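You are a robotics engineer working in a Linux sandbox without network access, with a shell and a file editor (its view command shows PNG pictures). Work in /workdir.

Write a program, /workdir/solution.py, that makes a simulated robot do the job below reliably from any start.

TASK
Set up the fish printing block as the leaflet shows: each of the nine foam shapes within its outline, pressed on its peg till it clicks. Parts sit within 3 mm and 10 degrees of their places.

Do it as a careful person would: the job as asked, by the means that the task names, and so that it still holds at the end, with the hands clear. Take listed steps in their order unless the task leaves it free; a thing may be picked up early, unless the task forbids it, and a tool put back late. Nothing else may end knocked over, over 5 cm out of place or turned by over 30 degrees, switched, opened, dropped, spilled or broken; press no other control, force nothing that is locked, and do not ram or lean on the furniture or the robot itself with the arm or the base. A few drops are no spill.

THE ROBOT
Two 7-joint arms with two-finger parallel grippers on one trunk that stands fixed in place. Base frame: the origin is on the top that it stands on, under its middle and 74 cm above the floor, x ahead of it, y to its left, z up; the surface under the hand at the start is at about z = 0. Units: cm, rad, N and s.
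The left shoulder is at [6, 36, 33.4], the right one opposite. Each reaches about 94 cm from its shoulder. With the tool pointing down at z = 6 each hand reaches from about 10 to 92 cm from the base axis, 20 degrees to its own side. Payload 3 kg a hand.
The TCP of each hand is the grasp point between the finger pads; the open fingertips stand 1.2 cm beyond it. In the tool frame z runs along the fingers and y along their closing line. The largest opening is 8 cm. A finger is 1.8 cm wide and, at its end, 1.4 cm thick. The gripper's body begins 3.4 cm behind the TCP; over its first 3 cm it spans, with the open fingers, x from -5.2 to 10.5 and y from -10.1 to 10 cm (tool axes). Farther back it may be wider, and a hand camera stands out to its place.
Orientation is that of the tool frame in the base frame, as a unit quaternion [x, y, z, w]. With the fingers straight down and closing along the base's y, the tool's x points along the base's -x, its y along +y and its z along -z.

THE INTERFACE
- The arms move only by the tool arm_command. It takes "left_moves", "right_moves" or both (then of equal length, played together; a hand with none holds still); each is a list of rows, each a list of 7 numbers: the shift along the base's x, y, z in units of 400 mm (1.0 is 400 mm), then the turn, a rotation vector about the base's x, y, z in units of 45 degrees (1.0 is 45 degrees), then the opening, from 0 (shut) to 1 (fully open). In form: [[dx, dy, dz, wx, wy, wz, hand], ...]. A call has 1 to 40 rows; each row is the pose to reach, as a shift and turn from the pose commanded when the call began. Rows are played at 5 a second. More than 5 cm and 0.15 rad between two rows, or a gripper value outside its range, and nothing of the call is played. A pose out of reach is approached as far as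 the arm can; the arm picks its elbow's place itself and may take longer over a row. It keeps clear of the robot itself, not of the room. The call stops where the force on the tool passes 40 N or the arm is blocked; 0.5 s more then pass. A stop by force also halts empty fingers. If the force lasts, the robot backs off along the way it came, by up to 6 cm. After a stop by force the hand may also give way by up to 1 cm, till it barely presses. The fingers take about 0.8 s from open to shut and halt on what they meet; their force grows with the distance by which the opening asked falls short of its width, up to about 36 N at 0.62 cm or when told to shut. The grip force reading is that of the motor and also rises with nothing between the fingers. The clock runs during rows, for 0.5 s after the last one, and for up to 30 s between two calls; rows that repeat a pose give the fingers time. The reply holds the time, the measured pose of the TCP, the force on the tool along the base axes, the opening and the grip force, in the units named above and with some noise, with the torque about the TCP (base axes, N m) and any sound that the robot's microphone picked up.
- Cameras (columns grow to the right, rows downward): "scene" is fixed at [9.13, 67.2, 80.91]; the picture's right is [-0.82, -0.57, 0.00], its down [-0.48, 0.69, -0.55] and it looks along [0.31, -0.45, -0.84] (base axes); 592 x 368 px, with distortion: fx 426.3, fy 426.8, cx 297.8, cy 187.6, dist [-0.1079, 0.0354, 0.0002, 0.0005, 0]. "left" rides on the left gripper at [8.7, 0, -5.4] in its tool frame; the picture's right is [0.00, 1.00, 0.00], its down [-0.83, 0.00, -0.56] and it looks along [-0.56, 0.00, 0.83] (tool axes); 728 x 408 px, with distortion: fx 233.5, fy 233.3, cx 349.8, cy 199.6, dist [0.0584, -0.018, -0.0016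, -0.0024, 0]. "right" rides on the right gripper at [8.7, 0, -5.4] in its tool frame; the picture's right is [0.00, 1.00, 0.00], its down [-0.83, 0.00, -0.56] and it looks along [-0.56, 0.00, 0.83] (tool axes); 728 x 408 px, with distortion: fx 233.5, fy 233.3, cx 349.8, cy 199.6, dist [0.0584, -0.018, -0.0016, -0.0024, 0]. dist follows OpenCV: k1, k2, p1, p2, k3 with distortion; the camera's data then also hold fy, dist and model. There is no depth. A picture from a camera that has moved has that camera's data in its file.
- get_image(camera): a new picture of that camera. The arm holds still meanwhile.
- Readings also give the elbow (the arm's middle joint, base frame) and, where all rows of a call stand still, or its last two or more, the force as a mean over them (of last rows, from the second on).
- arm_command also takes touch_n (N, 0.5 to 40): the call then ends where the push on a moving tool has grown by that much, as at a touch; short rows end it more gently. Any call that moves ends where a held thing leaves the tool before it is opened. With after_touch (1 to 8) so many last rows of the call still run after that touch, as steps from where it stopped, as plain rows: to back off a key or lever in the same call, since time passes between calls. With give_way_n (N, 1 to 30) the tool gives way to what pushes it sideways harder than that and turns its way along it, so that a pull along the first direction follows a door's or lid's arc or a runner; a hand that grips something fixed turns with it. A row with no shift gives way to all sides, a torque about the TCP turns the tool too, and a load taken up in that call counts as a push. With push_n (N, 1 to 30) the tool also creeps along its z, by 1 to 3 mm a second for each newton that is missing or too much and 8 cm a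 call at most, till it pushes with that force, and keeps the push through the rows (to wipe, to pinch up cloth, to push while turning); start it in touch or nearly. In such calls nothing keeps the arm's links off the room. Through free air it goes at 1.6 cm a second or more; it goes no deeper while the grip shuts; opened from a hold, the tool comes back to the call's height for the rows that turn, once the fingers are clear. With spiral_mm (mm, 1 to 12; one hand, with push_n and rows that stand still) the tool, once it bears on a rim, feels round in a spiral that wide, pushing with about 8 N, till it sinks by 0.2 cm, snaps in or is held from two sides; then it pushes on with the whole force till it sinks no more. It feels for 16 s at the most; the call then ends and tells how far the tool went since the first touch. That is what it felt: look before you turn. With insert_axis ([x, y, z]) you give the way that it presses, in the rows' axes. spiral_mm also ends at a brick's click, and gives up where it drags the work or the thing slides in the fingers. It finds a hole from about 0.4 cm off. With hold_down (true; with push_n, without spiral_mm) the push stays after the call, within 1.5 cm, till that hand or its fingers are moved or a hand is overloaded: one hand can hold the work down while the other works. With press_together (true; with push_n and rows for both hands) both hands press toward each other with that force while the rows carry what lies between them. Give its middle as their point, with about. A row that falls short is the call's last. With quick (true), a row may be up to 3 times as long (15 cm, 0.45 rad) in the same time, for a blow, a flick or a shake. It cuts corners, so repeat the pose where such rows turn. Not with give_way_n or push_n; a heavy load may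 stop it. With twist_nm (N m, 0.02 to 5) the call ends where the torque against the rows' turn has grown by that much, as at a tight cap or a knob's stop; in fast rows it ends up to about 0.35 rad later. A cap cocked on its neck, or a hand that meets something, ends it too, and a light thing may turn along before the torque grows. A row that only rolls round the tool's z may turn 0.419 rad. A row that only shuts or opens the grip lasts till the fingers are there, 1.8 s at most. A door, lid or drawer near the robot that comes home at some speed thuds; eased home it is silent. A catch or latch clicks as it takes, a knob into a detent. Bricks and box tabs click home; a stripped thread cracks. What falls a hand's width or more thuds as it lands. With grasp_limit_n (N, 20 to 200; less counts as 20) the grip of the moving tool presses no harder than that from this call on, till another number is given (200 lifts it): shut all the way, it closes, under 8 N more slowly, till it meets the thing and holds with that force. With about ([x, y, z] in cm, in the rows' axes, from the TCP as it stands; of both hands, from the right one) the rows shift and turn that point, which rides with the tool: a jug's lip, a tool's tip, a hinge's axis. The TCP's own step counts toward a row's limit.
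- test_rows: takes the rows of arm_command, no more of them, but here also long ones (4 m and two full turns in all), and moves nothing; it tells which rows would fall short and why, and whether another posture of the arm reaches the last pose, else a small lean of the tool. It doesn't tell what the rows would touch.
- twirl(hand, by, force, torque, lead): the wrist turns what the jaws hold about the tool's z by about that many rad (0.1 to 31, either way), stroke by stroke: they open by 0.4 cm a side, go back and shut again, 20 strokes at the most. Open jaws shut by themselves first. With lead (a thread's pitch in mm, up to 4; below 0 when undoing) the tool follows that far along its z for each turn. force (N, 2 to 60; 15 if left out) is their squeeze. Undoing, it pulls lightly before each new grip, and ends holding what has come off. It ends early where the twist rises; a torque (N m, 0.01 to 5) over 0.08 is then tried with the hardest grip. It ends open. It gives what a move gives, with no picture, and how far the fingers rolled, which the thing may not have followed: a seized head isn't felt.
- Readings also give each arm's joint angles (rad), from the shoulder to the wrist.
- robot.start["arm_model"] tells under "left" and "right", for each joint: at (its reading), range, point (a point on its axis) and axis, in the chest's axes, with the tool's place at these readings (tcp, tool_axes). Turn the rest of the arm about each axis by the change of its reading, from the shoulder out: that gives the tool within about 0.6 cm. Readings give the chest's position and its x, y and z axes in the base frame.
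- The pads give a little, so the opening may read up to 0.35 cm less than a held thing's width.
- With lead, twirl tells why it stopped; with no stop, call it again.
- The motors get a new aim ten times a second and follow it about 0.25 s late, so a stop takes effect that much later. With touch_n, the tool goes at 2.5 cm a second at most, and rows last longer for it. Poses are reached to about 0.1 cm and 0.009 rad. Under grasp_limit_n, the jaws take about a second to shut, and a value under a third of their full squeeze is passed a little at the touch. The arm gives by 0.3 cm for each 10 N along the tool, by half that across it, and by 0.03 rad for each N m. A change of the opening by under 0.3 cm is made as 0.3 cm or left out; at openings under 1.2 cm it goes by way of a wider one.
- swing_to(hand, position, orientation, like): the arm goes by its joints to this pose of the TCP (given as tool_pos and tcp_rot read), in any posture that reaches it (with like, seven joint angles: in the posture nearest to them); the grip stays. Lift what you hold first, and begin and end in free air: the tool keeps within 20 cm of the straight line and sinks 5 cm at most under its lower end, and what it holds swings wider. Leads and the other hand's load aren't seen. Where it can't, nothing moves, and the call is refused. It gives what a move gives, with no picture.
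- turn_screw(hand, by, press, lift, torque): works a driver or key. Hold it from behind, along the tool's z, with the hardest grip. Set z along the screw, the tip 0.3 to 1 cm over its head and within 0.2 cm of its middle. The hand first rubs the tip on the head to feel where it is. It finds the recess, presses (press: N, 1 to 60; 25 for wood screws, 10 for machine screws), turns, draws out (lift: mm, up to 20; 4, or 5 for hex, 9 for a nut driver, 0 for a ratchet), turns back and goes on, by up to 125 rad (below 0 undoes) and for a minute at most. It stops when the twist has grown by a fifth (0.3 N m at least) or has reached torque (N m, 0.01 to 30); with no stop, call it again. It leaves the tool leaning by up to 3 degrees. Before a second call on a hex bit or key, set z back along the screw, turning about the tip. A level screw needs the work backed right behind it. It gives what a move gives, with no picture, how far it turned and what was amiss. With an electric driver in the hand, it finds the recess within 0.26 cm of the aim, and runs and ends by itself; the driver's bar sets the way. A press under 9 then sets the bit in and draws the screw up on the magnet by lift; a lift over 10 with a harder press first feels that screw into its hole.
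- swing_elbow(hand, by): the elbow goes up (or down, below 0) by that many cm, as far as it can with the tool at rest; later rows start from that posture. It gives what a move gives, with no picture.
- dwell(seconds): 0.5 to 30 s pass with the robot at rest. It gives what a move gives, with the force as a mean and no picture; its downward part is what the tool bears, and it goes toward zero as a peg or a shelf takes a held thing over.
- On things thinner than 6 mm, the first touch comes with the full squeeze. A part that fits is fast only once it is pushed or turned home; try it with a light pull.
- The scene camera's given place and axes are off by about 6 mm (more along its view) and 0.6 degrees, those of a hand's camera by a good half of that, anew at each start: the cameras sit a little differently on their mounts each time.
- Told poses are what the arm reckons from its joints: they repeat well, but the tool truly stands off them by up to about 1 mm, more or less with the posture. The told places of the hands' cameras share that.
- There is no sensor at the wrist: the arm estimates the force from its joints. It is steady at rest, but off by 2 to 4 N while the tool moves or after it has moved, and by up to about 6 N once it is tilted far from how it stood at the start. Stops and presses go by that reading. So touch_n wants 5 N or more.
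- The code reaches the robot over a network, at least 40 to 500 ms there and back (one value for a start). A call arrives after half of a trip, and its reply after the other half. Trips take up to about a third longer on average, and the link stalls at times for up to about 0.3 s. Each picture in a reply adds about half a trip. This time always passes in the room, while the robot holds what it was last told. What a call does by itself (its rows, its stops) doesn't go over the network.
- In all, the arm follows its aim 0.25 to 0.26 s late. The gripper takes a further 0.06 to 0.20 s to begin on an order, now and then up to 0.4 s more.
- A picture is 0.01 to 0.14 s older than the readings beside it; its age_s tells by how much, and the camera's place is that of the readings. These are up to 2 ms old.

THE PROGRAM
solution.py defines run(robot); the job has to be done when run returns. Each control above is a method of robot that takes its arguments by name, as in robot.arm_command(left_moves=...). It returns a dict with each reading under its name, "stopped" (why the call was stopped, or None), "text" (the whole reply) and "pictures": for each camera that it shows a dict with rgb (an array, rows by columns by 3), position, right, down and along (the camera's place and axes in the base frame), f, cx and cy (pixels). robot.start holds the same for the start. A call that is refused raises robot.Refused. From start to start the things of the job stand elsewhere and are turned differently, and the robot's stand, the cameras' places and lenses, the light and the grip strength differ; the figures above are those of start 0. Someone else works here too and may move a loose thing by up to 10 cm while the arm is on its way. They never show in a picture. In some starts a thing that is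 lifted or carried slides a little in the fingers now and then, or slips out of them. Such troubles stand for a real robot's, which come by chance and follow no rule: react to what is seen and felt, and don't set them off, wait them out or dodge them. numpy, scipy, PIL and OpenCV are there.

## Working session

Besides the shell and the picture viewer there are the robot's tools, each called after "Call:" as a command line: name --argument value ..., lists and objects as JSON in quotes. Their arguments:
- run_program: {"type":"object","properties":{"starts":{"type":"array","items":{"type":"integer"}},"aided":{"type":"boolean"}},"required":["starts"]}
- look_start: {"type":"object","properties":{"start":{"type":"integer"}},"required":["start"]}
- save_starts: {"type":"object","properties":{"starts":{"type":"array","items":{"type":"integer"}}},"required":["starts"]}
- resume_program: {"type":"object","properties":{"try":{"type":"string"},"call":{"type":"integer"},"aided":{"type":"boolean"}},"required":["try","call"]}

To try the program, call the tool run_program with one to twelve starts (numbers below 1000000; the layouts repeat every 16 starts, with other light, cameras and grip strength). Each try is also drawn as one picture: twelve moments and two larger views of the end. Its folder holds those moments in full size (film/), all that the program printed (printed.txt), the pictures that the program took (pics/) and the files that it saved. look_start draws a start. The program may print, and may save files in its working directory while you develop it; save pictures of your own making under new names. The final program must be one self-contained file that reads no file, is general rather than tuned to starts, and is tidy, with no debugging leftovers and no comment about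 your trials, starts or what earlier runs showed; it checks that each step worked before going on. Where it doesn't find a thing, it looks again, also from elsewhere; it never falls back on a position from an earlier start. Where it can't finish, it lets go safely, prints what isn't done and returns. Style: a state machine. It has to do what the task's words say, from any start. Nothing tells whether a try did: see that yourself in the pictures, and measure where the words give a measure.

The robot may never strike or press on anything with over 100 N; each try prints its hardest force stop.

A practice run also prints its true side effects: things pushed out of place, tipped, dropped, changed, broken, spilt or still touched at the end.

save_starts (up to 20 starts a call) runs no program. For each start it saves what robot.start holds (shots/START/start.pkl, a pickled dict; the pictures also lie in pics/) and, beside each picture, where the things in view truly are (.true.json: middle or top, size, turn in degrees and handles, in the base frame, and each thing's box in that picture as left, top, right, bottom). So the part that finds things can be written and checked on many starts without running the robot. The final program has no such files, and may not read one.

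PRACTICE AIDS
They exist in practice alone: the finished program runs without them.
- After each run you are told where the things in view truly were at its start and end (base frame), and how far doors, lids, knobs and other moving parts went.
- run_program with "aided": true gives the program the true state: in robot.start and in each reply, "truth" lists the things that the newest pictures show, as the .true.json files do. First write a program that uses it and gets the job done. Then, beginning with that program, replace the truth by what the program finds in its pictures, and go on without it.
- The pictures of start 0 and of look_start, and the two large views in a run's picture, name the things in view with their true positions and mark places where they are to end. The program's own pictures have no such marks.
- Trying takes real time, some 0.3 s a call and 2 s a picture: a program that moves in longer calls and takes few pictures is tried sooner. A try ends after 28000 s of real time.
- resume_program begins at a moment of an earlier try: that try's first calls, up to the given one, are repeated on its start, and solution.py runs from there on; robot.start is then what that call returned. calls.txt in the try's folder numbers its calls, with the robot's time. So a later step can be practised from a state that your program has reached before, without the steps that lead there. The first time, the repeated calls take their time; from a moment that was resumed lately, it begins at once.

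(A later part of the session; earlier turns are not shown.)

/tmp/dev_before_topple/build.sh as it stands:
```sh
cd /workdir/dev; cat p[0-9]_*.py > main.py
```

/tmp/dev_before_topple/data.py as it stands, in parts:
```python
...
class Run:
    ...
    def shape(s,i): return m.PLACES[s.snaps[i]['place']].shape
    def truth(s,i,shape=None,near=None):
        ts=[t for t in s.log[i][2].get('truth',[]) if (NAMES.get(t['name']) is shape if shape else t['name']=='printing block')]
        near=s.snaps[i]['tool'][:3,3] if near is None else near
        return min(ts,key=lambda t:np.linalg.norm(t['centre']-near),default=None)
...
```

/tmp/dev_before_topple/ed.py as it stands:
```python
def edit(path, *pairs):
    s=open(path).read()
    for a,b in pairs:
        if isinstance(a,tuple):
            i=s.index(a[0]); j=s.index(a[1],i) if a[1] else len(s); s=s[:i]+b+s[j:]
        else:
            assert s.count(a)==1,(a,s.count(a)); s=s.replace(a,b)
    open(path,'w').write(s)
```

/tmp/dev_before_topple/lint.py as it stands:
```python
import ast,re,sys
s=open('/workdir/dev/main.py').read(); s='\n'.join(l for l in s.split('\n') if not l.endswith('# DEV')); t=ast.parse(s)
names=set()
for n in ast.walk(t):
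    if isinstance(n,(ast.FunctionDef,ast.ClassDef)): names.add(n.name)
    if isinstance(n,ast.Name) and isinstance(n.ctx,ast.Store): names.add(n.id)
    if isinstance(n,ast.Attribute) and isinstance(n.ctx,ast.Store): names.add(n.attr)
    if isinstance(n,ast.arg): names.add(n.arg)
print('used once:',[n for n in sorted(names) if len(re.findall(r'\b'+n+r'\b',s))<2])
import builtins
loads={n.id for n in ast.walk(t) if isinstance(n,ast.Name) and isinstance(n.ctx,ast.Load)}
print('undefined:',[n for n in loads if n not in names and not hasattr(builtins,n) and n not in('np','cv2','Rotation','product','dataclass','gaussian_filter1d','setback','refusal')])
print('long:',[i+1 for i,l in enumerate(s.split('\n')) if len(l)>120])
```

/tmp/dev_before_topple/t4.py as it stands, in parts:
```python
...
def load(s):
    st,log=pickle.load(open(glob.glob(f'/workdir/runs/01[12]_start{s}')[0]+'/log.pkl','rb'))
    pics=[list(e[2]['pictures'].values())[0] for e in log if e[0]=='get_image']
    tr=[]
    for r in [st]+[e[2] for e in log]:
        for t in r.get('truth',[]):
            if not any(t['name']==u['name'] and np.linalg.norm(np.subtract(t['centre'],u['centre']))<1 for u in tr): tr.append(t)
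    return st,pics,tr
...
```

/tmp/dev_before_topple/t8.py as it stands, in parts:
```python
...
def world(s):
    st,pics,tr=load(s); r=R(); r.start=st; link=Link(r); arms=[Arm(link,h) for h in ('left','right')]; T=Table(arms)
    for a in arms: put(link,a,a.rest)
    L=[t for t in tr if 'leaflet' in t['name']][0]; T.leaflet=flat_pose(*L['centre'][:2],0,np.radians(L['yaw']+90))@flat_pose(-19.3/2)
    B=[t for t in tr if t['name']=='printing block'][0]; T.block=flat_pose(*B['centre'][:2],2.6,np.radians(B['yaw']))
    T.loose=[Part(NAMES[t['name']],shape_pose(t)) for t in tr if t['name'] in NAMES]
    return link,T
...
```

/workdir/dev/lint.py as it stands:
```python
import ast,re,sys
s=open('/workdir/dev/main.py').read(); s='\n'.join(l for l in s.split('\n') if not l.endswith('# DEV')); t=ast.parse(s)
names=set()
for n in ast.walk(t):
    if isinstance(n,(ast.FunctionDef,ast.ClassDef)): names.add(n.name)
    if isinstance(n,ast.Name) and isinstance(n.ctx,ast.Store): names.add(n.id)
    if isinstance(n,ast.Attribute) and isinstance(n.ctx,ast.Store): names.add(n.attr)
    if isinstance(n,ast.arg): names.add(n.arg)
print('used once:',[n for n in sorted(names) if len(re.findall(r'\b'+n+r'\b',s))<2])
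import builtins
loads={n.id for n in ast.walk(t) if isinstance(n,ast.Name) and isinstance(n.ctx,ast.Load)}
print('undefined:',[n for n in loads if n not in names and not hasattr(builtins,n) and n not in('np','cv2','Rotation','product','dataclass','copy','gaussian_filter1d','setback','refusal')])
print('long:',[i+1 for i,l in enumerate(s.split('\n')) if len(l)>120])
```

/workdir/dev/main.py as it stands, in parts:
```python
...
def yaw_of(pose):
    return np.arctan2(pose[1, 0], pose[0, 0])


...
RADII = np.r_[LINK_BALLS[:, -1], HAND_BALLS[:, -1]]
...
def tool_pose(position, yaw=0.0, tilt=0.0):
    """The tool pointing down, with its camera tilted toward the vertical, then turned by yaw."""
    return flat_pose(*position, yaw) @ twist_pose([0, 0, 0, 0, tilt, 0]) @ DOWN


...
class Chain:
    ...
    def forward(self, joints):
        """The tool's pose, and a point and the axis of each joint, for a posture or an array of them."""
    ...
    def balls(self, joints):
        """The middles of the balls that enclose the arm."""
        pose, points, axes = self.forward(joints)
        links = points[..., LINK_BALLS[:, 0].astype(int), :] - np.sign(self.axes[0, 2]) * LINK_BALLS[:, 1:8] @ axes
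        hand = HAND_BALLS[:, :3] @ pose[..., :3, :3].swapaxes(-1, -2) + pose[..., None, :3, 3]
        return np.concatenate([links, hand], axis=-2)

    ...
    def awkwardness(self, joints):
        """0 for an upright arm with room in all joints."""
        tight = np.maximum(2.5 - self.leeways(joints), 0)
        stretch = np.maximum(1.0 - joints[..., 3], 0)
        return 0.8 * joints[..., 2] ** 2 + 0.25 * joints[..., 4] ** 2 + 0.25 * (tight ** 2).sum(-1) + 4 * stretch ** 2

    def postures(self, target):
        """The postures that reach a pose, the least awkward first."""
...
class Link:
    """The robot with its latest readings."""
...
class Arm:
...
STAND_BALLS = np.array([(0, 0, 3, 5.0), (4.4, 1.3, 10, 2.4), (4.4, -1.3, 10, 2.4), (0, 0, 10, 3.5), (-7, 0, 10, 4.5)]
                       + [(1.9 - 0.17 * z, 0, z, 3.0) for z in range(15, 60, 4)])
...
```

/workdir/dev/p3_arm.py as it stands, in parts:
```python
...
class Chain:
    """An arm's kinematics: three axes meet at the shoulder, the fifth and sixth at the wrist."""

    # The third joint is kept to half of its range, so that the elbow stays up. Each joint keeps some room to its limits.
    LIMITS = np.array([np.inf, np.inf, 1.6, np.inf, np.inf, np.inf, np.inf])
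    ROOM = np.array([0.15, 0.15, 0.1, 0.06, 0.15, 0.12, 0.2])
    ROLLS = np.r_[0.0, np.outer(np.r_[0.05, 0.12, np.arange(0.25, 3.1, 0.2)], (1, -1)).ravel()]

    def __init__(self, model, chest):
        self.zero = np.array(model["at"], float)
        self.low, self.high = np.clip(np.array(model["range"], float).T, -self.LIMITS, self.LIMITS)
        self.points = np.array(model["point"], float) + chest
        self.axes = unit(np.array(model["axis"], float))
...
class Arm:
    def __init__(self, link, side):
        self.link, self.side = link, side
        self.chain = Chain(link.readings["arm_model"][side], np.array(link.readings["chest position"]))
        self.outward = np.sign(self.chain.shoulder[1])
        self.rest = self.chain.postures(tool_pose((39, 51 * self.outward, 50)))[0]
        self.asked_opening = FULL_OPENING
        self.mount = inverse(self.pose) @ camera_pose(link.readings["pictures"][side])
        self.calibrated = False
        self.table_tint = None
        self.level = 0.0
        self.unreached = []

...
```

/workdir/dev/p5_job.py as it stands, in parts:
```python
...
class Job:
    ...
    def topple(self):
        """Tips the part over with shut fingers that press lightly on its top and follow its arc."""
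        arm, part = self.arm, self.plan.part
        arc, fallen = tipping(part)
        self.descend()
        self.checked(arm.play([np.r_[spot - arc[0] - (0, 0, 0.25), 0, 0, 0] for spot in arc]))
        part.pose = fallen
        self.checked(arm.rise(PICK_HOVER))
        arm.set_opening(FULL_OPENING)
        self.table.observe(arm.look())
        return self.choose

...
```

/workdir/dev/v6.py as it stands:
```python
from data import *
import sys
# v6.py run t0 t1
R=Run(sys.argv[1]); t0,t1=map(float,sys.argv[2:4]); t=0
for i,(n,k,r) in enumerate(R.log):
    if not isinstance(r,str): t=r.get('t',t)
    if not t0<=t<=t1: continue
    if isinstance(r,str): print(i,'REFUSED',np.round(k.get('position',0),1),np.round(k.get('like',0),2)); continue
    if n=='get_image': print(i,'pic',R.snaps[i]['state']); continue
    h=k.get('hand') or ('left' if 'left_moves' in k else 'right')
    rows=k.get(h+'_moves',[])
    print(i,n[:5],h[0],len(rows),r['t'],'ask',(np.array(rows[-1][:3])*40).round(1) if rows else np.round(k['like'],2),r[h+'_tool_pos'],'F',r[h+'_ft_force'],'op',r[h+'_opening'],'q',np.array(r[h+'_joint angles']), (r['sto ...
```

```bash
cd /workdir/dev; sed -i 's/np.inf, np.inf, 1.6, np.inf/np.inf, np.inf, 1.5, np.inf/; s/    # The third joint is kept to half of its range, so that the elbow stays up. Each joint keeps some room to its limits./    # Half of the third joint'"'"'s range is used, so that the elbow stays up. Each joint keeps some room to its limits./' p3_arm.py; sh build.sh; python lint.py; nproc; (for s in 16 20 24 28; do python t8.py $s $((s+1)) $((s+2)) $((s+3)) > /tmp/t8_$s.txt 2>&1 & done; wait); cat /tmp/t8_{16,20,24,28}.txt
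```

```text
used once: []
undefined: []
long: []
2
--- 16 [26.  5.] 9
   tail tail [26. 45.] left aside c 0.0 0.0 2.9 5.4s lean -0.6 -0.6 [1, 1, 1] glide 14 [44. 15.]
   red stripe red stripe [ 18. -22.] left aside c 0.5 0.0 1.2 2.7s lean -0.3 -0.3 [1, 1, 1] glide 8 [ 41. -27.]
   small fin small fin [30. 39.] right aside c 0.5 0.0 1.4 2.8s lean 0.3 0.3 [1, 1, 1] glide 8 [41. 27.]
   bubble bubble [47. -6.] right  c 0.2 1.2 0.0 3.6s lean -0.0 -0.0 [1, 1, 1] glide 14 [15.  2.]
   bubble bubble [ 28. -20.] left aside c 0.0 0.0 0.0 5.3s lean -0.0 -0.0 [1, 1, 1] glide 6 [ 35. -15.]
   22.9s
--- 17 [23.  0.] 9
   tail tail [18. 29.] right aside c 1.2 0.0 2.7 4.6s lean 0.3 0.3 [1, 2, 2] glide 17 [38. 15.]
   yellow stripe yellow stripe [46. 11.] right aside c 0.3 0.2 1.7 1.2s lean -0.3 -0.3 [2, 1, 1] glide 6 [38. 15.]
   small fin small fin [16. 20.] right aside c 1.3 0.1 1.2 6.4s lean -0.3 -0.3 [1, 2, 1] glide 18 [38. 21.]
   large fin large fin [ 27. -37.] left aside c 1.0 0.1 1.9 1.9s lean 0.3 0.3 [2, 2, 2] glide 17 [ 41. -27.]
   bubble bubble [ 36. -14.] left  c 0.0 0.1 0.0 3.0s lean -0.0 -0.0 [1, 1, 1] glide 6 [ 21. -11.]
   22.3s
--- 18 [38.  1.] 9
   tail tail [26. 32.] right aside c 0.7 0.5 1.4 3.5s lean 0.3 0.3 [1, 2, 1] glide 21 [38. 21.]
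   green stripe green stripe [18.  0.] right  c 0.9 0.8 0.0 0.1s lean -0.0 -0.0 [1, 2, 1] glide None [38. -1.]
   bubble bubble [24. -1.] right  c 0.8 0.0 0.0 3.6s lean -0.0 -0.0 [1, 1, 1] glide 8 [40. 12.]
   10.9s
--- 19 [37.  1.] 9
   bubble bubble [ 50. -19.] right  c 0.5 0.0 0.0 2.4s lean -0.0 -0.0 [1, 1, 1] glide 11 [41. 11.]
   bubble bubble [ 30. -39.] left aside c 0.3 0.0 1.2 5.1s lean -0.3 -0.3 [1, 1, 1] glide 6 [ 41. -27.]
   9.5s
--- 20 [26. -2.] 9
   tail tail [62. 23.] left  c 0.6 0.2 0.0 0.2s lean -0.0 -0.0 [1, 2, 1] glide None [22. -9.]
   red stripe red stripe [ 49. -41.] right aside c 0.6 0.8 0.5 2.0s lean -0.0 -0.0 [1, 1, 1] glide 6 [ 44. -24.]
   green stripe green stripe [17. 22.] right aside c 0.8 0.1 2.8 4.2s lean -0.3 -0.3 [1, 2, 1] glide 8 [38. 21.]
   small fin small fin [30. 33.] right  c 1.2 0.7 0.0 0.3s lean -0.0 -0.0 [1, 2, 1] glide None [21. -0.]
   bubble bubble [ 49. -17.] right  c 0.4 0.1 0.0 2.4s lean -0.0 -0.0 [1, 1, 1] glide 10 [34.  6.]
   bubble bubble [ 24. -36.] left aside c 0.2 0.1 2.4 7.5s lean -0.6 -0.6 [1, 1, 1] glide 7 [ 41. -27.]
   20.2s
--- 21 [25. 10.] 9
   head head [ 49. -20.] left aside c 0.1 0.1 1.6 1.4s lean -0.0 -0.0 [1, 1, 1] glide 6 [41. -6.]
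   green stripe green stripe [30. 30.] right  c 0.9 0.1 0.0 0.1s lean -0.0 -0.0 [1, 2, 1] glide None [27. 11.]
   bubble bubble [ 22. -17.] left aside c 0.0 0.2 0.0 9.3s lean -0.0 -0.0 [1, 1, 1] glide 4 [29. -9.]
   bubble bubble [29. -9.] right  c 1.0 1.0 0.0 2.3s lean -0.0 -0.0 [1, 1, 1] glide 7 [15.  6.]
   bubble bubble [ 51. -28.] left aside c 1.5 0.1 1.4 5.4s lean 0.3 0.3 [2, 1, 1] glide 4 [ 41. -27.]
   22.0s
--- 22 [31. -2.] 9
   tail tail [14. 26.] left aside c 0.5 0.0 3.9 5.9s lean -0.9 -0.9 [1, 1, 1] glide 9 [41. 27.]
   tail tail [40. 27.] right  c 0.0 0.9 0.0 0.2s lean -0.0 -0.0 [2, 1, 1] glide None [ 33. -11.]
   red stripe red stripe [48. -5.] left aside c 0.4 0.0 0.5 1.1s lean -0.0 -0.0 [1, 1, 1] glide 8 [ 38. -24.]
   green stripe green stripe [47.  4.] right aside c 0.4 0.0 1.6 1.0s lean -0.0 -0.0 [1, 1, 2] glide 8 [44. 27.]
   bubble bubble [10. -9.] left  c 1.7 0.7 0.0 2.7s lean -0.0 -0.0 [1, 2, 1] glide None [33.  9.]
   bubble bubble [ 27. -34.] left aside c 0.8 0.1 1.2 4.6s lean -0.3 -0.3 [1, 2, 2] glide 22 [ 38. -24.]
   19.1s
--- 23 [25.  2.] 9
   tail tail [21. 19.] right  c 0.5 5.6 0.5 2.8s lean -0.0 -0.0 [1, 2, 1] glide None [15.  1.]
   red stripe red stripe [ 11. -14.] left  c 2.1 0.7 0.0 0.2s lean -0.0 -0.0 [2, 2, 1] glide 8 [25.  2.]
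   small fin small fin [36. 36.] right  c 0.1 0.2 0.0 0.1s lean -0.0 -0.0 [2, 2, 1] glide None [24.  7.]
   bubble bubble [ 60. -19.] right aside c 0.8 0.1 1.4 1.8s lean 0.3 0.3 [1, 2, 1] glide None [ 44. -18.]
   7.7s
--- 24 [34. -7.] 9
   head head [ 52. -29.] right  c 1.6 0.7 0.5 0.2s lean -0.0 -0.0 [1, 1, 1] glide None [35. -2.]
   red stripe red stripe [ 41. -40.] right aside c 0.0 0.1 1.2 1.7s lean -0.3 -0.3 [1, 1, 1] glide 4 [ 41. -30.]
   small fin small fin [16. -6.] left  c 0.9 0.1 0.0 0.2s lean -0.0 -0.0 [1, 2, 1] glide None [29. -7.]
   bubble bubble [ 47. -37.] right  c 0.7 0.1 0.0 3.9s lean -0.0 -0.0 [1, 1, 1] glide 15 [39.  4.]
   bubble bubble [ 31. -30.] left  c 0.8 0.1 0.0 2.6s lean -0.0 -0.0 [1, 1, 1] glide 11 [41.  0.]
   10.2s
--- 25 [ 26. -13.] 9
   red stripe red stripe [ 26. -29.] left  c 2.3 0.0 0.0 0.3s lean -0.0 -0.0 [1, 2, 1] glide 21 [ 26. -13.]
   bubble bubble [ 29. -38.] left aside c 0.4 0.0 1.2 13.0s lean -0.3 -0.3 [1, 1, 1] glide None [35.  3.]
   bubble bubble [35.  3.] left  c 0.5 0.9 0.0 2.4s lean -0.0 -0.0 [1, 1, 1] glide 8 [16. -8.]
   bubble bubble [ 28. -46.] right aside c 0.4 0.0 1.4 5.9s lean 0.3 0.3 [1, 1, 1] glide 19 [35.  3.]
   24.7s
--- 26 [34. -6.] 9
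   head head [ 35. -31.] left  c 0.3 0.7 0.0 0.2s lean -0.0 -0.0 [2, 2, 1] glide None [28. -3.]
   yellow stripe yellow stripe [19. 25.] right aside c 1.1 0.1 1.2 2.6s lean -0.3 -0.3 [1, 2, 1] glide 23 [35. 15.]
   red stripe red stripe [ 34. -47.] right aside c 0.3 0.0 1.2 1.5s lean -0.3 -0.3 [1, 2, 1] glide None [38. 12.]
   green stripe green stripe [33. 39.] left aside c 0.5 0.0 1.2 1.4s lean -0.3 -0.3 [1, 1, 1] glide 7 [38. 21.]
   small fin small fin [11. -7.] left aside c 1.2 0.1 1.9 4.2s lean 0.3 0.3 [1, 1, 1] glide 12 [35. 15.]
   bubble bubble [ 41. -23.] left  c 0.0 0.6 0.0 3.0s lean -0.0 -0.0 [2, 1, 1] glide 10 [26.  2.]
   bubble bubble [ 11. -20.] left aside c 0.6 0.2 1.2 3.3s lean -0.3 -0.3 [1, 1, 1] glide 15 [38. 12.]
   20.5s
--- 27 [ 36. -15.] 9
   head head [ 51. -13.] left aside c 0.7 0.9 1.6 1.7s lean -0.0 -0.0 [2, 1, 1] glide None [38. 18.]
   tail tail [51. 27.] left  c 0.4 0.0 0.0 0.1s lean -0.0 -0.0 [1, 2, 1] glide None [ 36. -23.]
   red stripe red stripe [ 37. -44.] right aside c 0.0 0.0 1.2 1.4s lean -0.3 -0.3 [1, 2, 1] glide None [38. 21.]
   large fin large fin [ 50. -53.] right  c 0.4 0.5 0.0 0.2s lean -0.0 -0.0 [1, 1, 1] glide None [ 41. -15.]
   bubble bubble [ 17. -10.] left  c 0.5 0.1 0.0 3.1s lean -0.0 -0.0 [1, 1, 1] glide 9 [38. -4.]
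   9.4s
--- 28 [30. -4.] 9
   yellow stripe yellow stripe [56. 21.] left  c 3.0 0.1 0.0 0.1s lean -0.0 -0.0 [1, 1, 1] glide 13 [31. -6.]
   large fin large fin [ 24. -29.] left aside c 0.7 0.2 1.7 2.5s lean -0.3 -0.3 [1, 2, 1] glide 9 [ 41. -27.]
   bubble bubble [ 32. -34.] left  c 0.9 0.0 0.0 4.3s lean -0.0 -0.0 [1, 1, 1] glide 7 [ 35. -14.]
   bubble bubble [ 54. -14.] left aside c 0.7 0.0 2.7 6.7s lean -0.0 -0.0 [1, 1, 1] glide 6 [ 41. -27.]
   17.0s
--- 29 [27.  4.] 9
   tail tail [52. 43.] left  c 0.4 0.4 0.0 0.2s lean -0.0 -0.0 [1, 1, 1] glide None [22. -3.]
   red stripe red stripe [ 46. -12.] left aside c 0.8 0.0 2.4 1.9s lean -0.0 -0.0 [2, 1, 1] glide 4 [38. -9.]
   small fin small fin [38. 46.] left aside c 0.1 0.0 1.2 1.5s lean -0.3 -0.3 [1, 1, 1] glide 8 [38. 24.]
   bubble bubble [ 54. -33.] right  c 0.3 0.0 0.0 3.2s lean -0.0 -0.0 [1, 2, 2] glide None [36. 11.]
   10.9s
--- 30 [40. 10.] 9
   head head [ 45. -32.] left  c 0.2 0.1 0.0 0.2s lean -0.0 -0.0 [2, 2, 1] glide None [47. 10.]
   small fin small fin [16. 19.] right aside c 0.3 0.0 1.2 2.5s lean -0.3 -0.3 [1, 2, 1] glide None [41. 27.]
   bubble bubble [ 36. -19.] left  c 0.0 0.0 0.0 3.4s lean -0.0 -0.0 [1, 1, 1] glide 11 [51.  7.]
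   9.7s
--- 31 [22. -9.] 9
   yellow stripe yellow stripe [28. 16.] right aside c 0.0 0.0 0.0 1.3s lean -0.0 -0.0 [1, 1, 1] glide 6 [38. 12.]
   red stripe red stripe [ 34. -42.] right aside c 0.4 0.0 1.2 1.6s lean -0.3 -0.3 [1, 1, 1] glide 13 [ 41. -30.]
   large fin large fin [ 27. -35.] left aside c 0.9 0.2 1.2 1.6s lean -0.3 -0.3 [2, 2, 1] glide 9 [ 38. -27.]
   bubble bubble [ 43. -18.] left  c 0.0 1.0 0.0 2.1s lean -0.0 -0.0 [2, 1, 1] glide 10 [ 14. -17.]
   10.5s
```

```bash
cd /workdir/dev; python v6.py 026_start47 690 720 | cut -c1-260; sed -n 304,325p ../runs/026_start47/notes.txt
```

```text
414 swing l 0 700.1 ask [ 0.85  0.69  0.    1.64 -0.    0.82  1.02] [51.62, -15.54, 11.68] F [-1.4, 0.8, 1.3] op 7.99 q [ 0.83  0.69  0.01  1.63 -0.01  0.83  1.02]   []
415 pic approach
416 arm_c l 5 701.9 ask [-0.2  0.2 -7. ] [51.38, -15.37, 4.73] F [0.3, 0.8, 0.7] op 5.0 q [ 0.84  0.81  0.01  1.63 -0.02  0.7   1.03]   []
417 arm_c l 4 703.7 ask [ 0.1  0.1 -3.1] [51.46, -15.31, 1.63] F [0.3, -0.3, 2.7] op 5.0 q [ 0.84  0.87  0.01  1.61 -0.01  0.66  1.03]   []
418 arm_c l 2 705.1 ask [0. 0. 0.] [51.47, -15.3, 1.64] F [0.3, -0.3, 2.6] op 2.48 q [ 0.84  0.87  0.01  1.61 -0.01  0.65  1.03]   []
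419 arm_c l 3 706.3 ask [0.  0.  5.6] [51.41, -15.25, 7.26] F [0.6, 1.0, 0.5] op 2.48 q [ 0.84  0.75  0.01  1.65 -0.01  0.73  1.03]   []
420 arm_c l 14 709.3 ask [-38.2  -2.5   0. ] [17.66, -19.11, 7.31] F [0.5, 0.3, -2.2] op 2.48 q [ 1.16  0.49  0.19  2.16 -0.17  0.52  1.06]   ["left hand out of reach, approached as far as the arm can: row 12 (row 12: the arm would meet the robot's body; short
421 arm_c l 3 710.5 ask [0.  0.  4.2] [17.63, -19.11, 11.45] F [0.2, 1.9, 0.2] op 2.48 q [ 1.14  0.39  0.21  2.17 -0.14  0.59  1.04]   []
422 REFUSED [ 13.2 -17.7  11.7] [ 1.24  0.34  0.19  2.25 -0.12  0.56  1.02]
423 swing l 0 712.6 ask [0.9  0.26 0.1  2.21 0.02 0.57 0.86] [36.68, -12.42, 17.42] F [-0.7, 0.5, 0.2] op 2.48 q [0.87 0.26 0.13 2.21 0.01 0.58 0.87]   []
424 REFUSED [ 13.2 -17.7  11.7] [ 1.24  0.34  0.19  2.25 -0.12  0.56  1.02]
425 swing l 0 714.9 ask [ 0.85  0.24  0.12  2.25 -0.22  0.41  1.2 ] [39.31, -12.36, 18.61] F [-0.5, 0.2, -0.8] op 2.48 q [ 0.85  0.24  0.12  2.25 -0.21  0.41  1.19]   []
426 REFUSED [ 13.2 -17.7  11.7] [ 1.24  0.34  0.19  2.25 -0.12  0.56  1.02]
 654.3 s  recover
   pic 406
 656.9 s  locate
   pic 410
   pic 413
 668.3 s  block found [-0.03 -0.11 -0.01]
 668.3 s  calibrate
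 668.3 s  choose
 668.3 s  bubble: left aside False at [ 51.5 -15.6   0. ] grip 0.0 leans -0.00 -0.00
 668.3 s  approach
   pic 415
 700.1 s  lying: sure True share 0.82 socket 0.00
 700.1 s  grasp
 705.1 s  carry
   420 arm_c l t 709.3 [17.66, -19.11, 7.31] F [0.5, 0.3, -2.2] op 2.48 42.5 {'left hand out of reach, approached as far as the arm can': "row 12 (row 12: the arm would meet the robot's body; short by 1.6 cm a"}
 709.3 s  glide fell short
   REFUSED swing_to it found no way there; nothing moved
   REFUSED swing_to it found no way there; nothing moved
   REFUSED swing_to it found no way there; nothing moved
 714.9 s  Setback in carry: no free way
 714.9 s  recover
 714.9 s  lay_aside
```

```bash
cd /workdir/dev; cat > w8.py <<'E'
from data import *
class Rr: pass
start,log=pickle.load(open('/workdir/runs/026_start47/log.pkl','rb'))
r=Rr(); r.start=start; L=m.Link(r); arms={h:m.Arm(L,h) for h in('left','right')}
for n,k,r in log[:422]:
    if not isinstance(r,str): L.readings.update(r)
a,o=arms['left'],arms['right']
def pairs(q,n=4):
    b=a.chain.balls(q); f=np.vstack([o.chain.balls(o.joints),m.STAND_BALLS[:,:3]]); rf=np.r_[m.RADII,m.STAND_BALLS[:,3]]
    d=np.linalg.norm(b[:,None]-f,axis=2)-m.RADII[:,None]-rf; d[:9]=99
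    return [(int(i),int(j),float(round(d[i,j],1))) for i,j in zip(*np.unravel_index(np.argsort(d.ravel())[:n],d.shape))]
print('other',o.joints, o.rest)
for q in (log[420][2]['left_joint angles'],log[421][2]['left_joint angles'],log[422][1]['like']):
    q=np.array(q); print(a.chain.forward(q)[0][:3,3],pairs(q)); print(a.chain.balls(q)[[13,14,15,16,17,18,19,20]].round(1).tolist())
print(o.chain.balls(o.joints)[:9].round(1))
seen=set()
for i,(n,k,r) in enumerate(log):
    if isinstance(r,str) and i>420 and tuple(np.round(k['like'],1)) not in seen:
        seen.add(tuple(np.round(k['like'],1))); print(i,np.round(k['position'],1),np.round(k['like'],2),pairs(np.array(k['like']),3))
E
python w8.py
```

```text
other [-0.43 -0.61  0.    2.22  0.    1.52 -0.43] [-0.43 -0.61  0.    2.22  0.    1.53 -0.43]
[ 17.78 -19.11   7.31] [(18, 6, 1.8), (23, 1, 3.5), (31, 2, 3.6), (23, 2, 3.7)]
[[23.6, -5.4, 35.8], [9.7, -6.7, 35.9], [25.0, -9.6, 28.0], [9.1, -11.2, 28.1], [17.1, -10.4, 28.0], [17.9, -19.2, 31.3], [17.9, -19.2, 25.3], [17.8, -19.1, 19.3]]
[ 17.74 -19.11  11.45] [(18, 6, 1.8), (19, 6, 2.2), (23, 2, 3.6), (31, 3, 3.8)]
[[23.2, -4.6, 39.6], [9.3, -6.2, 39.7], [24.8, -9.5, 32.1], [8.9, -11.4, 32.2], [16.8, -10.4, 32.2], [17.9, -19.2, 35.4], [17.8, -19.2, 29.5], [17.8, -19.1, 23.5]]
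[ 13.17 -17.74  11.73] [(18, 6, 0.7), (19, 6, 1.0), (21, 2, 2.7), (31, 3, 2.7)]
[[19.5, -3.8, 40.0], [5.5, -4.5, 40.0], [20.7, -8.6, 32.4], [4.8, -9.3, 32.4], [12.7, -9.0, 32.4], [13.2, -17.7, 35.7], [13.2, -17.7, 29.7], [13.2, -17.7, 23.7]]
[[  6.  -36.    0.4]
 [  6.  -36.    7.4]
 [  6.  -36.   14.4]
 [  6.  -36.   22.4]
 [  3.1 -42.4  33.4]
 [  6.  -36.   33.4]
 [  8.9 -29.6  33.4]
 [  0.3 -33.4  42.4]
 [ -4.9 -31.   50.6]]
422 [ 13.2 -17.7  11.7] [ 1.24  0.34  0.19  2.25 -0.12  0.56  1.02] [(18, 6, 0.7), (19, 6, 1.0), (21, 2, 2.7)]
443 [ 13.2 -17.7  11.7] [ 1.24  0.34  0.19  2.25 -0.12  0.56 -2.47] [(18, 6, 0.7), (19, 6, 1.1), (14, 49, 3.2)]
462 [ 13.2 -17.7  11.7] [ 1.24  0.34  0.19  2.25 -0.12  0.56 -2.12] [(18, 6, 0.7), (19, 6, 1.1), (24, 2, 2.7)]
481 [ 13.2 -17.7  11.7] [ 1.24  0.34  0.19  2.25 -0.12  0.56 -1.77] [(18, 6, 0.7), (19, 6, 1.1), (22, 2, 2.8)]
502 [ 13.2 -17.7  11.7] [ 1.24  0.34  0.19  2.25 -0.12  0.56 -1.42] [(18, 6, 0.7), (19, 6, 1.1), (14, 49, 3.2)]
522 [ 13.2 -17.7  11.7] [ 1.24  0.34  0.19  2.25 -0.12  0.56 -1.07] [(18, 6, 0.7), (19, 6, 1.1), (14, 49, 3.2)]
543 [ 13.2 -17.7  11.7] [ 1.24  0.34  0.19  2.25 -0.12  0.56 -0.73] [(18, 6, 0.7), (19, 6, 1.0), (36, 6, 3.0)]
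563 [ 13.2 -17.7  11.7] [ 1.24  0.34  0.19  2.25 -0.12  0.56  1.37] [(18, 6, 0.7), (19, 6, 1.0), (23, 2, 2.8)]
582 [ 13.2 -17.7  11.7] [ 1.24  0.34  0.19  2.25 -0.12  0.56 -0.38] [(18, 6, 0.7), (19, 6, 1.0), (36, 6, 2.7)]
601 [ 13.2 -17.7  11.7] [ 1.24  0.34  0.19  2.25 -0.12  0.56  0.67] [(18, 6, 0.7), (19, 6, 1.0), (14, 49, 3.2)]
621 [ 13.2 -17.7  11.7] [ 1.24  0.34  0.19  2.25 -0.12  0.56 -2.82] [(18, 6, 0.7), (19, 6, 1.1), (14, 49, 3.2)]
643 [ 13.2 -17.7  11.7] [ 1.44  0.33  0.    2.25 -0.    0.56  1.64] [(18, 6, 0.7), (19, 6, 1.1), (14, 49, 2.6)]
663 [ 13.2 -17.7  11.7] [ 1.24  0.34  0.19  2.25 -0.12  0.56  0.32] [(18, 6, 0.7), (19, 6, 1.0), (14, 49, 3.2)]
```

```bash
cd /workdir/dev; cat > w9.py <<'E'
from t8 import *
link,T=world(16)
for a in T.arms:
  for tool in (tool_pose((39,51*a.outward,50)),):
    P=a.chain.postures(tool)
    for q in P[:24]:
        b=a.chain.balls(q); lo=(b-RADII[:,None]).min(0); hi=(b+RADII[:,None]).max(0)
        print(a.side,q.round(2),'awk %.2f'%a.chain.awkwardness(q),lo.round(),hi.round(),b[[4,6]][:,:2].round(1).tolist())
E
python w9.py; cat w4.py
```

```text
left [-0.43 -0.61  0.    2.22  0.    1.53 -0.43] awk 0.00 [-14.  19.  -9.] [47. 62. 80.] [[3.1, 42.4], [8.9, 29.6]]
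left [-0.31 -0.61 -0.08  2.22 -0.05  1.53 -0.38] awk 0.01 [-14.  21.  -9.] [47. 62. 80.] [[3.8, 42.7], [8.2, 29.3]]
left [-0.54 -0.61  0.08  2.22  0.05  1.53 -0.48] awk 0.01 [-13.  17.  -9.] [47. 62. 79.] [[2.4, 42.0], [9.6, 30.0]]
left [-0.15 -0.62 -0.19  2.22 -0.11  1.54 -0.31] awk 0.03 [-15.  22.  -9.] [47. 62. 80.] [[4.9, 42.9], [7.1, 29.1]]
left [-0.7  -0.62  0.2   2.22  0.11  1.54 -0.55] awk 0.03 [-12.  15.  -9.] [47. 62. 79.] [[1.5, 41.4], [10.5, 30.7]]
left [ 0.13 -0.67 -0.38  2.21 -0.23  1.56 -0.18] awk 0.13 [-15.  22.  -9.] [47. 62. 80.] [[6.9, 43.0], [5.1, 29.1]]
left [-0.98 -0.67  0.38  2.21  0.24  1.56 -0.68] awk 0.13 [-10.  11.  -9.] [47. 62. 79.] [[0.2, 39.9], [11.8, 32.1]]
left [ 0.5  -0.8  -0.6   2.2  -0.42  1.65  0.02] awk 0.33 [-15.  23.  -9.] [47. 64. 80.] [[9.4, 42.2], [2.6, 29.9]]
left [-1.35 -0.8   0.6   2.2   0.42  1.65 -0.88] awk 0.33 [-7.  7. -9.] [47. 62. 79.] [[-0.8, 37.5], [12.8, 34.5]]
left [ 0.81 -0.99 -0.72  2.17 -0.6   1.78  0.22] awk 0.50 [-15.  25.  -9.] [47. 68. 80.] [[11.1, 40.8], [0.9, 31.2]]
left [-1.67 -0.99  0.72  2.17  0.6   1.78 -1.08] awk 0.50 [-8.  5. -9.] [48. 62. 79.] [[-1.0, 35.3], [13.0, 36.7]]
left [ 1.1  -1.21 -0.75  2.13 -0.76  1.97  0.42] awk 0.59 [-12.  26.  -9.] [47. 73. 80.] [[12.2, 39.2], [-0.2, 32.8]]
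left [-1.95 -1.21  0.75  2.13  0.76  1.97 -1.28] awk 0.59 [-7.  5. -9.] [50. 62. 79.] [[-0.5, 33.4], [12.5, 38.6]]
left [ 1.38 -1.45 -0.69  2.09 -0.91  2.21  0.62] awk 0.69 [-7. 27. -9.] [47. 76. 80.] [[12.9, 37.3], [-0.9, 34.7]]
left [-2.24 -1.45  0.69  2.09  0.91  2.21 -1.48] awk 0.69 [-6.  6. -9.] [52. 62. 79.] [[0.5, 31.7], [11.5, 40.3]]
right [-0.43 -0.61 -0.    2.22 -0.    1.53 -0.43] awk 0.00 [-14. -62.  -9.] [ 47. -19.  80.] [[3.1, -42.4], [8.9, -29.6]]
right [-0.54 -0.61  0.08  2.22  0.05  1.53 -0.48] awk 0.01 [-13. -62.  -9.] [ 47. -17.  80.] [[2.4, -42.0], [9.6, -30.0]]
right [-0.31 -0.61 -0.08  2.22 -0.05  1.53 -0.38] awk 0.01 [-14. -62.  -9.] [ 47. -21.  80.] [[3.9, -42.7], [8.1, -29.3]]
right [-0.7  -0.62  0.19  2.22  0.11  1.54 -0.55] awk 0.03 [-12. -62.  -9.] [ 47. -15.  79.] [[1.5, -41.3], [10.5, -30.6]]
right [-0.15 -0.62 -0.19  2.22 -0.11  1.54 -0.31] awk 0.03 [-15. -62.  -9.] [ 47. -22.  80.] [[4.9, -42.9], [7.1, -29.1]]
right [-0.98 -0.67  0.38  2.21  0.24  1.56 -0.68] awk 0.13 [-10. -62.  -9.] [ 47. -11.  79.] [[0.2, -39.9], [11.8, -32.1]]
right [ 0.13 -0.67 -0.38  2.21 -0.24  1.56 -0.18] awk 0.13 [-15. -62.  -9.] [ 47. -22.  80.] [[6.9, -42.9], [5.1, -29.0]]
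right [-1.35 -0.8   0.6   2.2   0.42  1.65 -0.88] awk 0.33 [ -7. -62.  -9.] [47. -7. 79.] [[-0.8, -37.5], [12.8, -34.5]]
right [ 0.5  -0.8  -0.6   2.2  -0.42  1.65  0.02] awk 0.33 [-15. -64.  -9.] [ 47. -23.  80.] [[9.4, -42.1], [2.6, -29.8]]
right [-1.67 -0.99  0.72  2.17  0.6   1.78 -1.08] awk 0.50 [ -8. -62.  -9.] [48. -5. 79.] [[-1.0, -35.3], [13.0, -36.7]]
right [ 0.81 -0.99 -0.72  2.17 -0.6   1.78  0.22] awk 0.50 [-15. -68.  -9.] [ 47. -25.  80.] [[11.1, -40.8], [0.9, -31.2]]
right [-1.95 -1.21  0.75  2.13  0.76  1.97 -1.28] awk 0.59 [ -7. -62.  -9.] [50. -5. 79.] [[-0.5, -33.4], [12.5, -38.6]]
right [ 1.1  -1.21 -0.75  2.13 -0.76  1.97  0.42] awk 0.59 [-12. -73.  -9.] [ 47. -26.  80.] [[12.2, -39.2], [-0.2, -32.8]]
right [-2.24 -1.45  0.69  2.09  0.91  2.21 -1.48] awk 0.69 [ -6. -62.  -9.] [52. -6. 79.] [[0.5, -31.7], [11.5, -40.3]]
right [ 1.39 -1.45 -0.69  2.09 -0.91  2.21  0.62] awk 0.69 [ -7. -76.  -9.] [ 47. -27.  80.] [[12.9, -37.3], [-0.9, -34.7]]
from t8 import *
rng=np.random.default_rng(int(sys.argv[1])); n=bad0=bad1=0
if sys.argv[1]=='1':
  for s in range(16,32):
    link,T=world(s); t0=time.time(); ok=T.reaches(PLACES); t0=time.time()-t0
    print(s,ok,'%.1fs'%t0,max(min(c for a in T.arms for g in firm_grips(pl.shape) for c,_ in T.puts(a,pl,g)) for pl in PLACES).round(1),end='; ')
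for trial in range(int(sys.argv[2])):
    s=16+trial%16; link,T=world(s); B=T.block.copy()
    for _ in range(500):
        d=rng.uniform(4,10); t=rng.uniform(0,6.283); T.block=flat_pose(d*np.cos(t),d*np.sin(t))@B
        poly=footprint(T.block,BOARD)
        if polygon_distance(poly,np.array([0,0.]))<6 or min(polygon_distance(poly,np.array([6,y])) for y in(36.,-36.))<9: continue
        if T.leaflet_distance(at_height(poly,0)).min()<0.3: continue
        if min(polygon_gap(poly,o) for o,_ in T.loose_prisms())>0.0: break
    else: continue
    n+=1
    if T.reaches(PLACES): continue
    bad0+=1; t0=time.time(); p=T.pulling_plan(PLACES); bad1+=p is None
    print(s,T.block[:2,3].round(),p and (p[0].side,carry(inverse(T.block),p[1].tool[:3,3])[:2].round(1),p[1].cost.round(1),p[2].round(1)),'%.0fs'%(time.time()-t0),flush=True)
print('n',n,'bad',bad0,'no pull',bad1)
```

```bash
cd /workdir/dev; cat > e.py <<'E'
from ed import edit
edit('p3_arm.py',
('''        self.rest = self.chain.postures(tool_pose((39, 51 * self.outward, 50)))[0]
''','''        # At rest the first joint is turned inward, which takes the bulge of the shoulder out of the other arm's way.
        postures = self.chain.postures(tool_pose((39, 50 * self.outward, 50)))
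        self.rest = postures[np.abs(postures[:, 0] - 0.5).argmin()]
'''))
E
python e.py; sh build.sh; python lint.py; (for s in 16 24; do python t8.py $(seq $s $((s+7))) > /tmp/t8_$s.txt 2>&1 & done; wait); cat /tmp/t8_{16,24}.txt | grep -v "^   [0-9.]*s$"
```

```text
used once: []
undefined: []
long: []
--- 16 [26.  5.] 9
   tail tail [26. 45.] left aside c 0.0 0.0 2.9 2.7s lean -0.6 -0.6 [1, 1, 1] glide 14 [44. 15.]
   bubble bubble [ 28. -20.] left aside c 0.0 0.0 0.0 2.5s lean -0.0 -0.0 [1, 1, 1] glide 3 [ 35. -15.]
--- 17 [23.  0.] 9
   tail tail [18. 29.] right aside c 0.8 0.0 2.7 1.4s lean 0.3 0.3 [1, 1, 1] glide 12 [38. 15.]
   yellow stripe yellow stripe [46. 11.] right aside c 0.3 0.2 1.7 0.6s lean -0.3 -0.3 [1, 1, 1] glide 6 [38. 15.]
   large fin large fin [ 27. -37.] left  c 1.1 1.1 0.0 0.1s lean -0.0 -0.0 [1, 2, 1] glide None [18.  0.]
--- 18 [38.  1.] 9
   green stripe green stripe [18.  0.] right  c 0.9 0.8 0.0 0.1s lean -0.0 -0.0 [1, 2, 1] glide None [38. -1.]
   bubble bubble [ 30. -26.] left  c 0.0 0.5 0.0 2.0s lean -0.0 -0.0 [1, 1, 1] glide 15 [40. 12.]
--- 19 [37.  1.] 9
--- 20 [26. -2.] 9
   tail tail [62. 23.] left  c 0.6 0.2 0.0 0.1s lean -0.0 -0.0 [1, 2, 1] glide None [22. -9.]
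   red stripe red stripe [ 49. -41.] right aside c 0.6 0.8 0.5 0.8s lean -0.0 -0.0 [1, 1, 1] glide 6 [ 44. -24.]
   green stripe green stripe [17. 22.] right aside c 0.3 0.0 0.5 0.5s lean -0.0 -0.0 [1, 1, 1] glide 7 [38. 21.]
   bubble bubble [ 24. -36.] left  c 2.0 0.3 0.0 0.4s lean -0.0 -0.0 [1, 2, 1] glide None [35.  2.]
--- 21 [25. 10.] 9
   head head [ 49. -20.] left aside c 0.1 0.1 1.6 0.6s lean -0.0 -0.0 [1, 1, 1] glide 6 [41. -6.]
   bubble bubble [ 22. -17.] left aside c 0.0 0.2 0.0 4.2s lean -0.0 -0.0 [1, 1, 1] glide 4 [29. -9.]
   bubble bubble [ 51. -28.] left aside c 1.5 0.1 1.4 2.2s lean 0.3 0.3 [1, 1, 1] glide 4 [ 41. -27.]
--- 22 [31. -2.] 9
   tail tail [14. 26.] right aside c 1.0 0.1 2.7 2.3s lean 0.3 0.3 [1, 1, 1] glide 9 [41. 27.]
   tail tail [40. 28.] right  c 0.0 0.9 0.0 0.1s lean -0.0 -0.0 [1, 1, 1] glide None [ 33. -11.]
   red stripe red stripe [48. -5.] left aside c 0.4 0.0 0.5 0.5s lean -0.0 -0.0 [1, 1, 1] glide 8 [ 38. -24.]
   green stripe green stripe [47.  4.] right aside c 0.4 0.0 1.6 0.6s lean -0.0 -0.0 [1, 1, 1] glide 8 [44. 27.]
   bubble bubble [10. -9.] left  c 1.7 0.4 0.0 0.5s lean -0.0 -0.0 [1, 2, 1] glide 22 [36.  6.]
--- 23 [25.  2.] 9
   tail tail [21. 19.] right  c 0.0 5.6 0.5 1.5s lean -0.0 -0.0 [1, 2, 1] glide None [15.  1.]
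   red stripe red stripe [ 11. -14.] left  c 2.1 0.7 0.0 0.1s lean -0.0 -0.0 [2, 2, 1] glide 8 [25.  2.]
   bubble bubble [ 60. -19.] right aside c 0.8 0.1 1.4 1.8s lean 0.3 0.3 [1, 2, 1] glide None [ 44. -18.]
--- 24 [34. -7.] 9
   head head [ 52. -29.] right  c 1.6 0.7 0.5 0.1s lean -0.0 -0.0 [1, 1, 1] glide None [35. -2.]
   red stripe red stripe [ 41. -40.] right aside c 0.0 0.1 1.2 0.7s lean -0.3 -0.3 [1, 1, 1] glide 4 [ 41. -30.]
   small fin small fin [16. -6.] left  c 0.9 0.1 0.0 0.1s lean -0.0 -0.0 [1, 2, 1] glide None [29. -7.]
--- 25 [ 26. -13.] 9
   bubble bubble [ 28. -46.] right aside c 0.4 0.0 1.4 2.9s lean 0.3 0.3 [1, 1, 1] glide 19 [35.  3.]
--- 26 [34. -6.] 9
   head head [ 35. -31.] left  c 0.0 0.7 0.0 0.1s lean -0.0 -0.0 [1, 2, 1] glide None [28. -3.]
   red stripe red stripe [ 34. -47.] right aside c 0.3 0.0 1.2 0.7s lean -0.3 -0.3 [1, 2, 1] glide None [38. 12.]
   green stripe green stripe [33. 39.] right aside c 0.4 0.0 1.2 0.6s lean -0.3 -0.3 [1, 1, 1] glide 7 [38. 21.]
   small fin small fin [11. -7.] left aside c 1.2 0.1 1.9 1.7s lean 0.3 0.3 [1, 1, 1] glide 12 [35. 15.]
   bubble bubble [ 11. -20.] left  c 1.6 0.5 0.0 0.6s lean -0.0 -0.0 [1, 2, 1] glide 10 [30.  3.]
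--- 27 [ 36. -15.] 9
   head head [ 51. -13.] left aside c 0.7 0.9 1.6 1.0s lean -0.0 -0.0 [1, 1, 1] glide None [38. 18.]
   tail tail [51. 27.] left  c 0.4 0.0 0.0 0.1s lean -0.0 -0.0 [1, 2, 1] glide None [ 36. -23.]
   red stripe red stripe [ 37. -44.] right aside c 0.0 0.0 1.2 0.7s lean -0.3 -0.3 [1, 2, 1] glide None [38. 21.]
   large fin large fin [ 50. -53.] right  c 0.4 0.5 0.0 0.1s lean -0.0 -0.0 [1, 1, 1] glide None [ 41. -15.]
   bubble bubble [ 35. -32.] left  c 0.0 0.1 0.0 2.0s lean -0.0 -0.0 [1, 1, 1] glide 10 [38. -4.]
--- 28 [30. -4.] 9
   yellow stripe yellow stripe [56. 21.] left  c 3.0 0.1 0.0 0.0s lean -0.0 -0.0 [1, 1, 1] glide 13 [31. -6.]
   bubble bubble [ 54. -14.] left aside c 0.7 0.0 2.7 3.0s lean -0.0 -0.0 [1, 1, 1] glide 6 [ 41. -27.]
--- 29 [27.  4.] 9
   tail tail [52. 43.] left  c 0.4 0.4 0.0 0.1s lean -0.0 -0.0 [1, 1, 1] glide None [22. -3.]
   red stripe red stripe [ 46. -12.] left aside c 0.8 0.0 2.4 0.9s lean -0.0 -0.0 [1, 1, 1] glide 4 [38. -9.]
   small fin small fin [38. 46.] left aside c 0.1 0.0 1.2 0.6s lean -0.3 -0.3 [1, 1, 1] glide 8 [38. 24.]
   bubble bubble [ 54. -33.] right  c 0.3 0.0 0.0 1.4s lean -0.0 -0.0 [1, 2, 1] glide None [36. 11.]
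--- 30 [40. 10.] 9
   head head [ 45. -32.] left  c 0.2 0.1 0.0 0.1s lean -0.0 -0.0 [1, 2, 1] glide None [47. 10.]
--- 31 [22. -9.] 9
   yellow stripe yellow stripe [28. 16.] right aside c 0.0 0.0 0.0 0.6s lean -0.0 -0.0 [1, 1, 1] glide 6 [38. 12.]
   red stripe red stripe [ 34. -42.] left aside c 0.1 0.1 1.2 0.6s lean -0.3 -0.3 [1, 1, 1] glide 6 [ 41. -30.]
   large fin large fin [ 27. -35.] left  c 0.5 0.7 0.0 0.1s lean -0.0 -0.0 [1, 1, 1] glide None [18. -6.]
```

```bash
cd /workdir/dev; cat > w10.py <<'E'
from data import *
import sys
for run in sys.argv[1:]:
    R=Run(run); last=None
    for i,(n,k,r) in enumerate(R.log):
        if isinstance(r,str): continue
        if n=='get_image' and R.snaps[i]['state']=='approach': last=i
        if n=='get_image' and R.snaps[i]['state']=='topple':
            sh=R.shape(i); a=R.truth(last,sh); b=R.truth(i,sh)
            calls=[x for x in R.log[last+1:i]]
            h='left' if 'left_moves' in calls[0][1] else 'right'
            print(run,i,sh.name,h,a and (a['centre'],a['yaw'],a['tilt']),'->',b and (b['centre'],b['yaw'],b['tilt']))
            for n2,k2,r2 in calls[1:3]: print('      ',r2[h+'_tool_pos'],r2[h+'_ft_force'],r2[h+'_opening'],(r2['stopped'] or '')[:40], np.round(np.array(k2[h+'_moves'][-1][:3])*40,2), 'yaw %.0f'%np.degrees(m.yaw_of(np.array(m.Rotation.from_quat(r2[h+'_tcp_rot']).as_matrix()))))
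E
python w10.py 026_start47 026_start49 026_start53
```

```text
026_start47 130 tail right ([31.6, 14.3, 1.8], 113.0, 90) -> ([33.5, 15.1, 0.9], 94.0, 0)
       [32.21, 15.75, 6.36] [0.6, 1.3, 0.7] 0.0  [-0.03  0.03 -2.94] yaw -158
       [35.31, 17.03, 5.57] [2.4, 3.5, 1.8] 0.0  [ 3.04  1.23 -0.93] yaw -158
026_start47 362 large fin right ([21.5, 11.1, 2.0], -160.0, 90) -> ([22.3, 9.1, 0.9], 146.0, 0)
       [21.8, 10.04, 5.31] [0.8, 2.1, 0.9] 0.0  [ 0.02 -0.09 -2.96] yaw -71
       [22.69, 7.58, 4.81] [1.9, -1.5, 6.2] 0.0  [ 0.86 -2.43 -0.68] yaw -71
026_start49 165 tail right ([36.5, 34.9, 1.8], 24.0, 90) -> ([36.5, 34.9, 1.8], 24.0, 90)
       [36.94, 36.36, 6.37] [2.1, 0.5, -2.8] 0.0  [-0.   -0.04 -3.03] yaw -66
       [35.89, 38.63, 5.77] [2.2, 0.1, -0.7] 0.0  [-1.35  2.99 -0.93] yaw -66
026_start49 183 tail right ([36.5, 34.9, 1.8], 24.0, 90) -> ([35.6, 37.0, 0.9], 44.0, 0)
       [36.95, 36.38, 6.35] [0.8, -0.8, -0.2] 0.0  [-0.01 -0.05 -3.12] yaw -66
       [35.93, 38.66, 5.96] [2.7, 0.9, 3.3] 0.0  [-1.33  2.99 -0.93] yaw -66
026_start49 341 red stripe right ([37.4, 15.6, 1.2], -45.0, 90) -> ([37.5, 15.7, 1.2], -45.0, 90)
       [38.14, 14.88, 3.73] [0.9, -0.3, -0.3] 0.0  [ 0.08  0.01 -3.01] yaw -45
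       [39.61, 13.45, 3.17] [1.8, 0.1, -1.4] 0.0  [ 1.46 -1.45 -0.6 ] yaw -45
026_start49 362 red stripe right ([37.5, 15.7, 1.2], -45.0, 90) -> ([38.5, 14.6, 0.9], 135.0, 0)
       [38.31, 14.92, 3.74] [1.2, 0.3, 0.6] 0.0  [-0.03  0.03 -3.02] yaw -45
       [39.7, 13.46, 3.1] [0.7, -1.3, -1.4] 0.0  [ 1.44 -1.47 -0.6 ] yaw -45
026_start49 482 small fin left ([40.9, -24.6, 1.3], 90.0, 90) -> ([42.0, -24.4, 0.9], 153.0, 0)
       [42.06, -24.47, 3.85] [1.6, 1.3, 1.0] 0.0  [ 0.01  0.01 -2.96] yaw -179
       [44.17, -24.43, 3.11] [0.1, 1.3, 0.3] 0.0  [ 2.09  0.03 -0.61] yaw -179
026_start49 632 bubble left ([40.3, -11.9, 1.3], -179.0, 90) -> ([40.4, -13.4, 0.9], 112.0, 0)
       [40.41, -12.99, 3.79] [1.6, 1.4, 3.3] 0.0  [-0.02 -0.02 -2.98] yaw 92
       [40.45, -15.11, 3.07] [0.4, 0.5, 1.4] 0.0  [ 0.08 -2.12 -0.61] yaw 92
026_start53 299 red stripe left ([34.1, -24.8, 2.8], 69.0, 90) -> ([36.8, -25.9, 0.9], 70.0, 0)
       [35.11, -25.28, 6.81] [-0.8, 0.9, 1.6] 0.0  [-0.03  0.07 -2.99] yaw -22
       [37.98, -26.37, 6.25] [1.3, -0.1, 5.4] 0.0  [ 2.78 -1.11 -0.72] yaw -22
026_start53 416 small fin left ([31.9, -12.3, 1.3], 127.0, 90) -> ([31.9, -12.2, 1.3], 127.0, 90)
       [32.8, -11.64, 3.88] [-1.0, 1.2, 0.7] 0.0  [-0.06 -0.02 -2.92] yaw 36
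       [34.47, -10.38, 3.32] [-1.5, 1.4, -0.5] 0.0  [ 1.69  1.24 -0.61] yaw 36
026_start53 436 small fin left ([31.9, -12.2, 1.3], 127.0, 90) -> ([32.9, -11.5, 0.9], -172.0, 0)
       [32.77, -11.61, 3.71] [-1.0, 1.7, 1.5] 0.0  [ 0.02  0.01 -3.  ] yaw 36
       [34.43, -10.32, 3.01] [-0.8, 0.2, -0.2] 0.0  [ 1.69  1.24 -0.61] yaw 36
```

```bash
cd /workdir/dev; sed -i 's/spot - arc\[0\] - (0, 0, 0.25)/spot - arc[0] - (0, 0, 0.36)/' p5_job.py; sh build.sh; sh devsol.sh; echo '{"kinds":["side","flip","high","block","peg","belief"],"n":4,"shove":true}' > scenario.json; cat devsol.sh story.sh
```

```text
cd /workdir/dev; sh build.sh; cp wrapper.py /workdir/solution.py
grep -E "INJECT|Setback in|examined|aside (True|False)|The |lying: sure False|limit at" /workdir/runs/$1/notes.txt | sed -E 's/ +/ /g; s/Setback in //; s/-0.00/0/g; s/\{.*//' | cut -c1-${3:-110} | sed -n "${2:-1,200}p"
```

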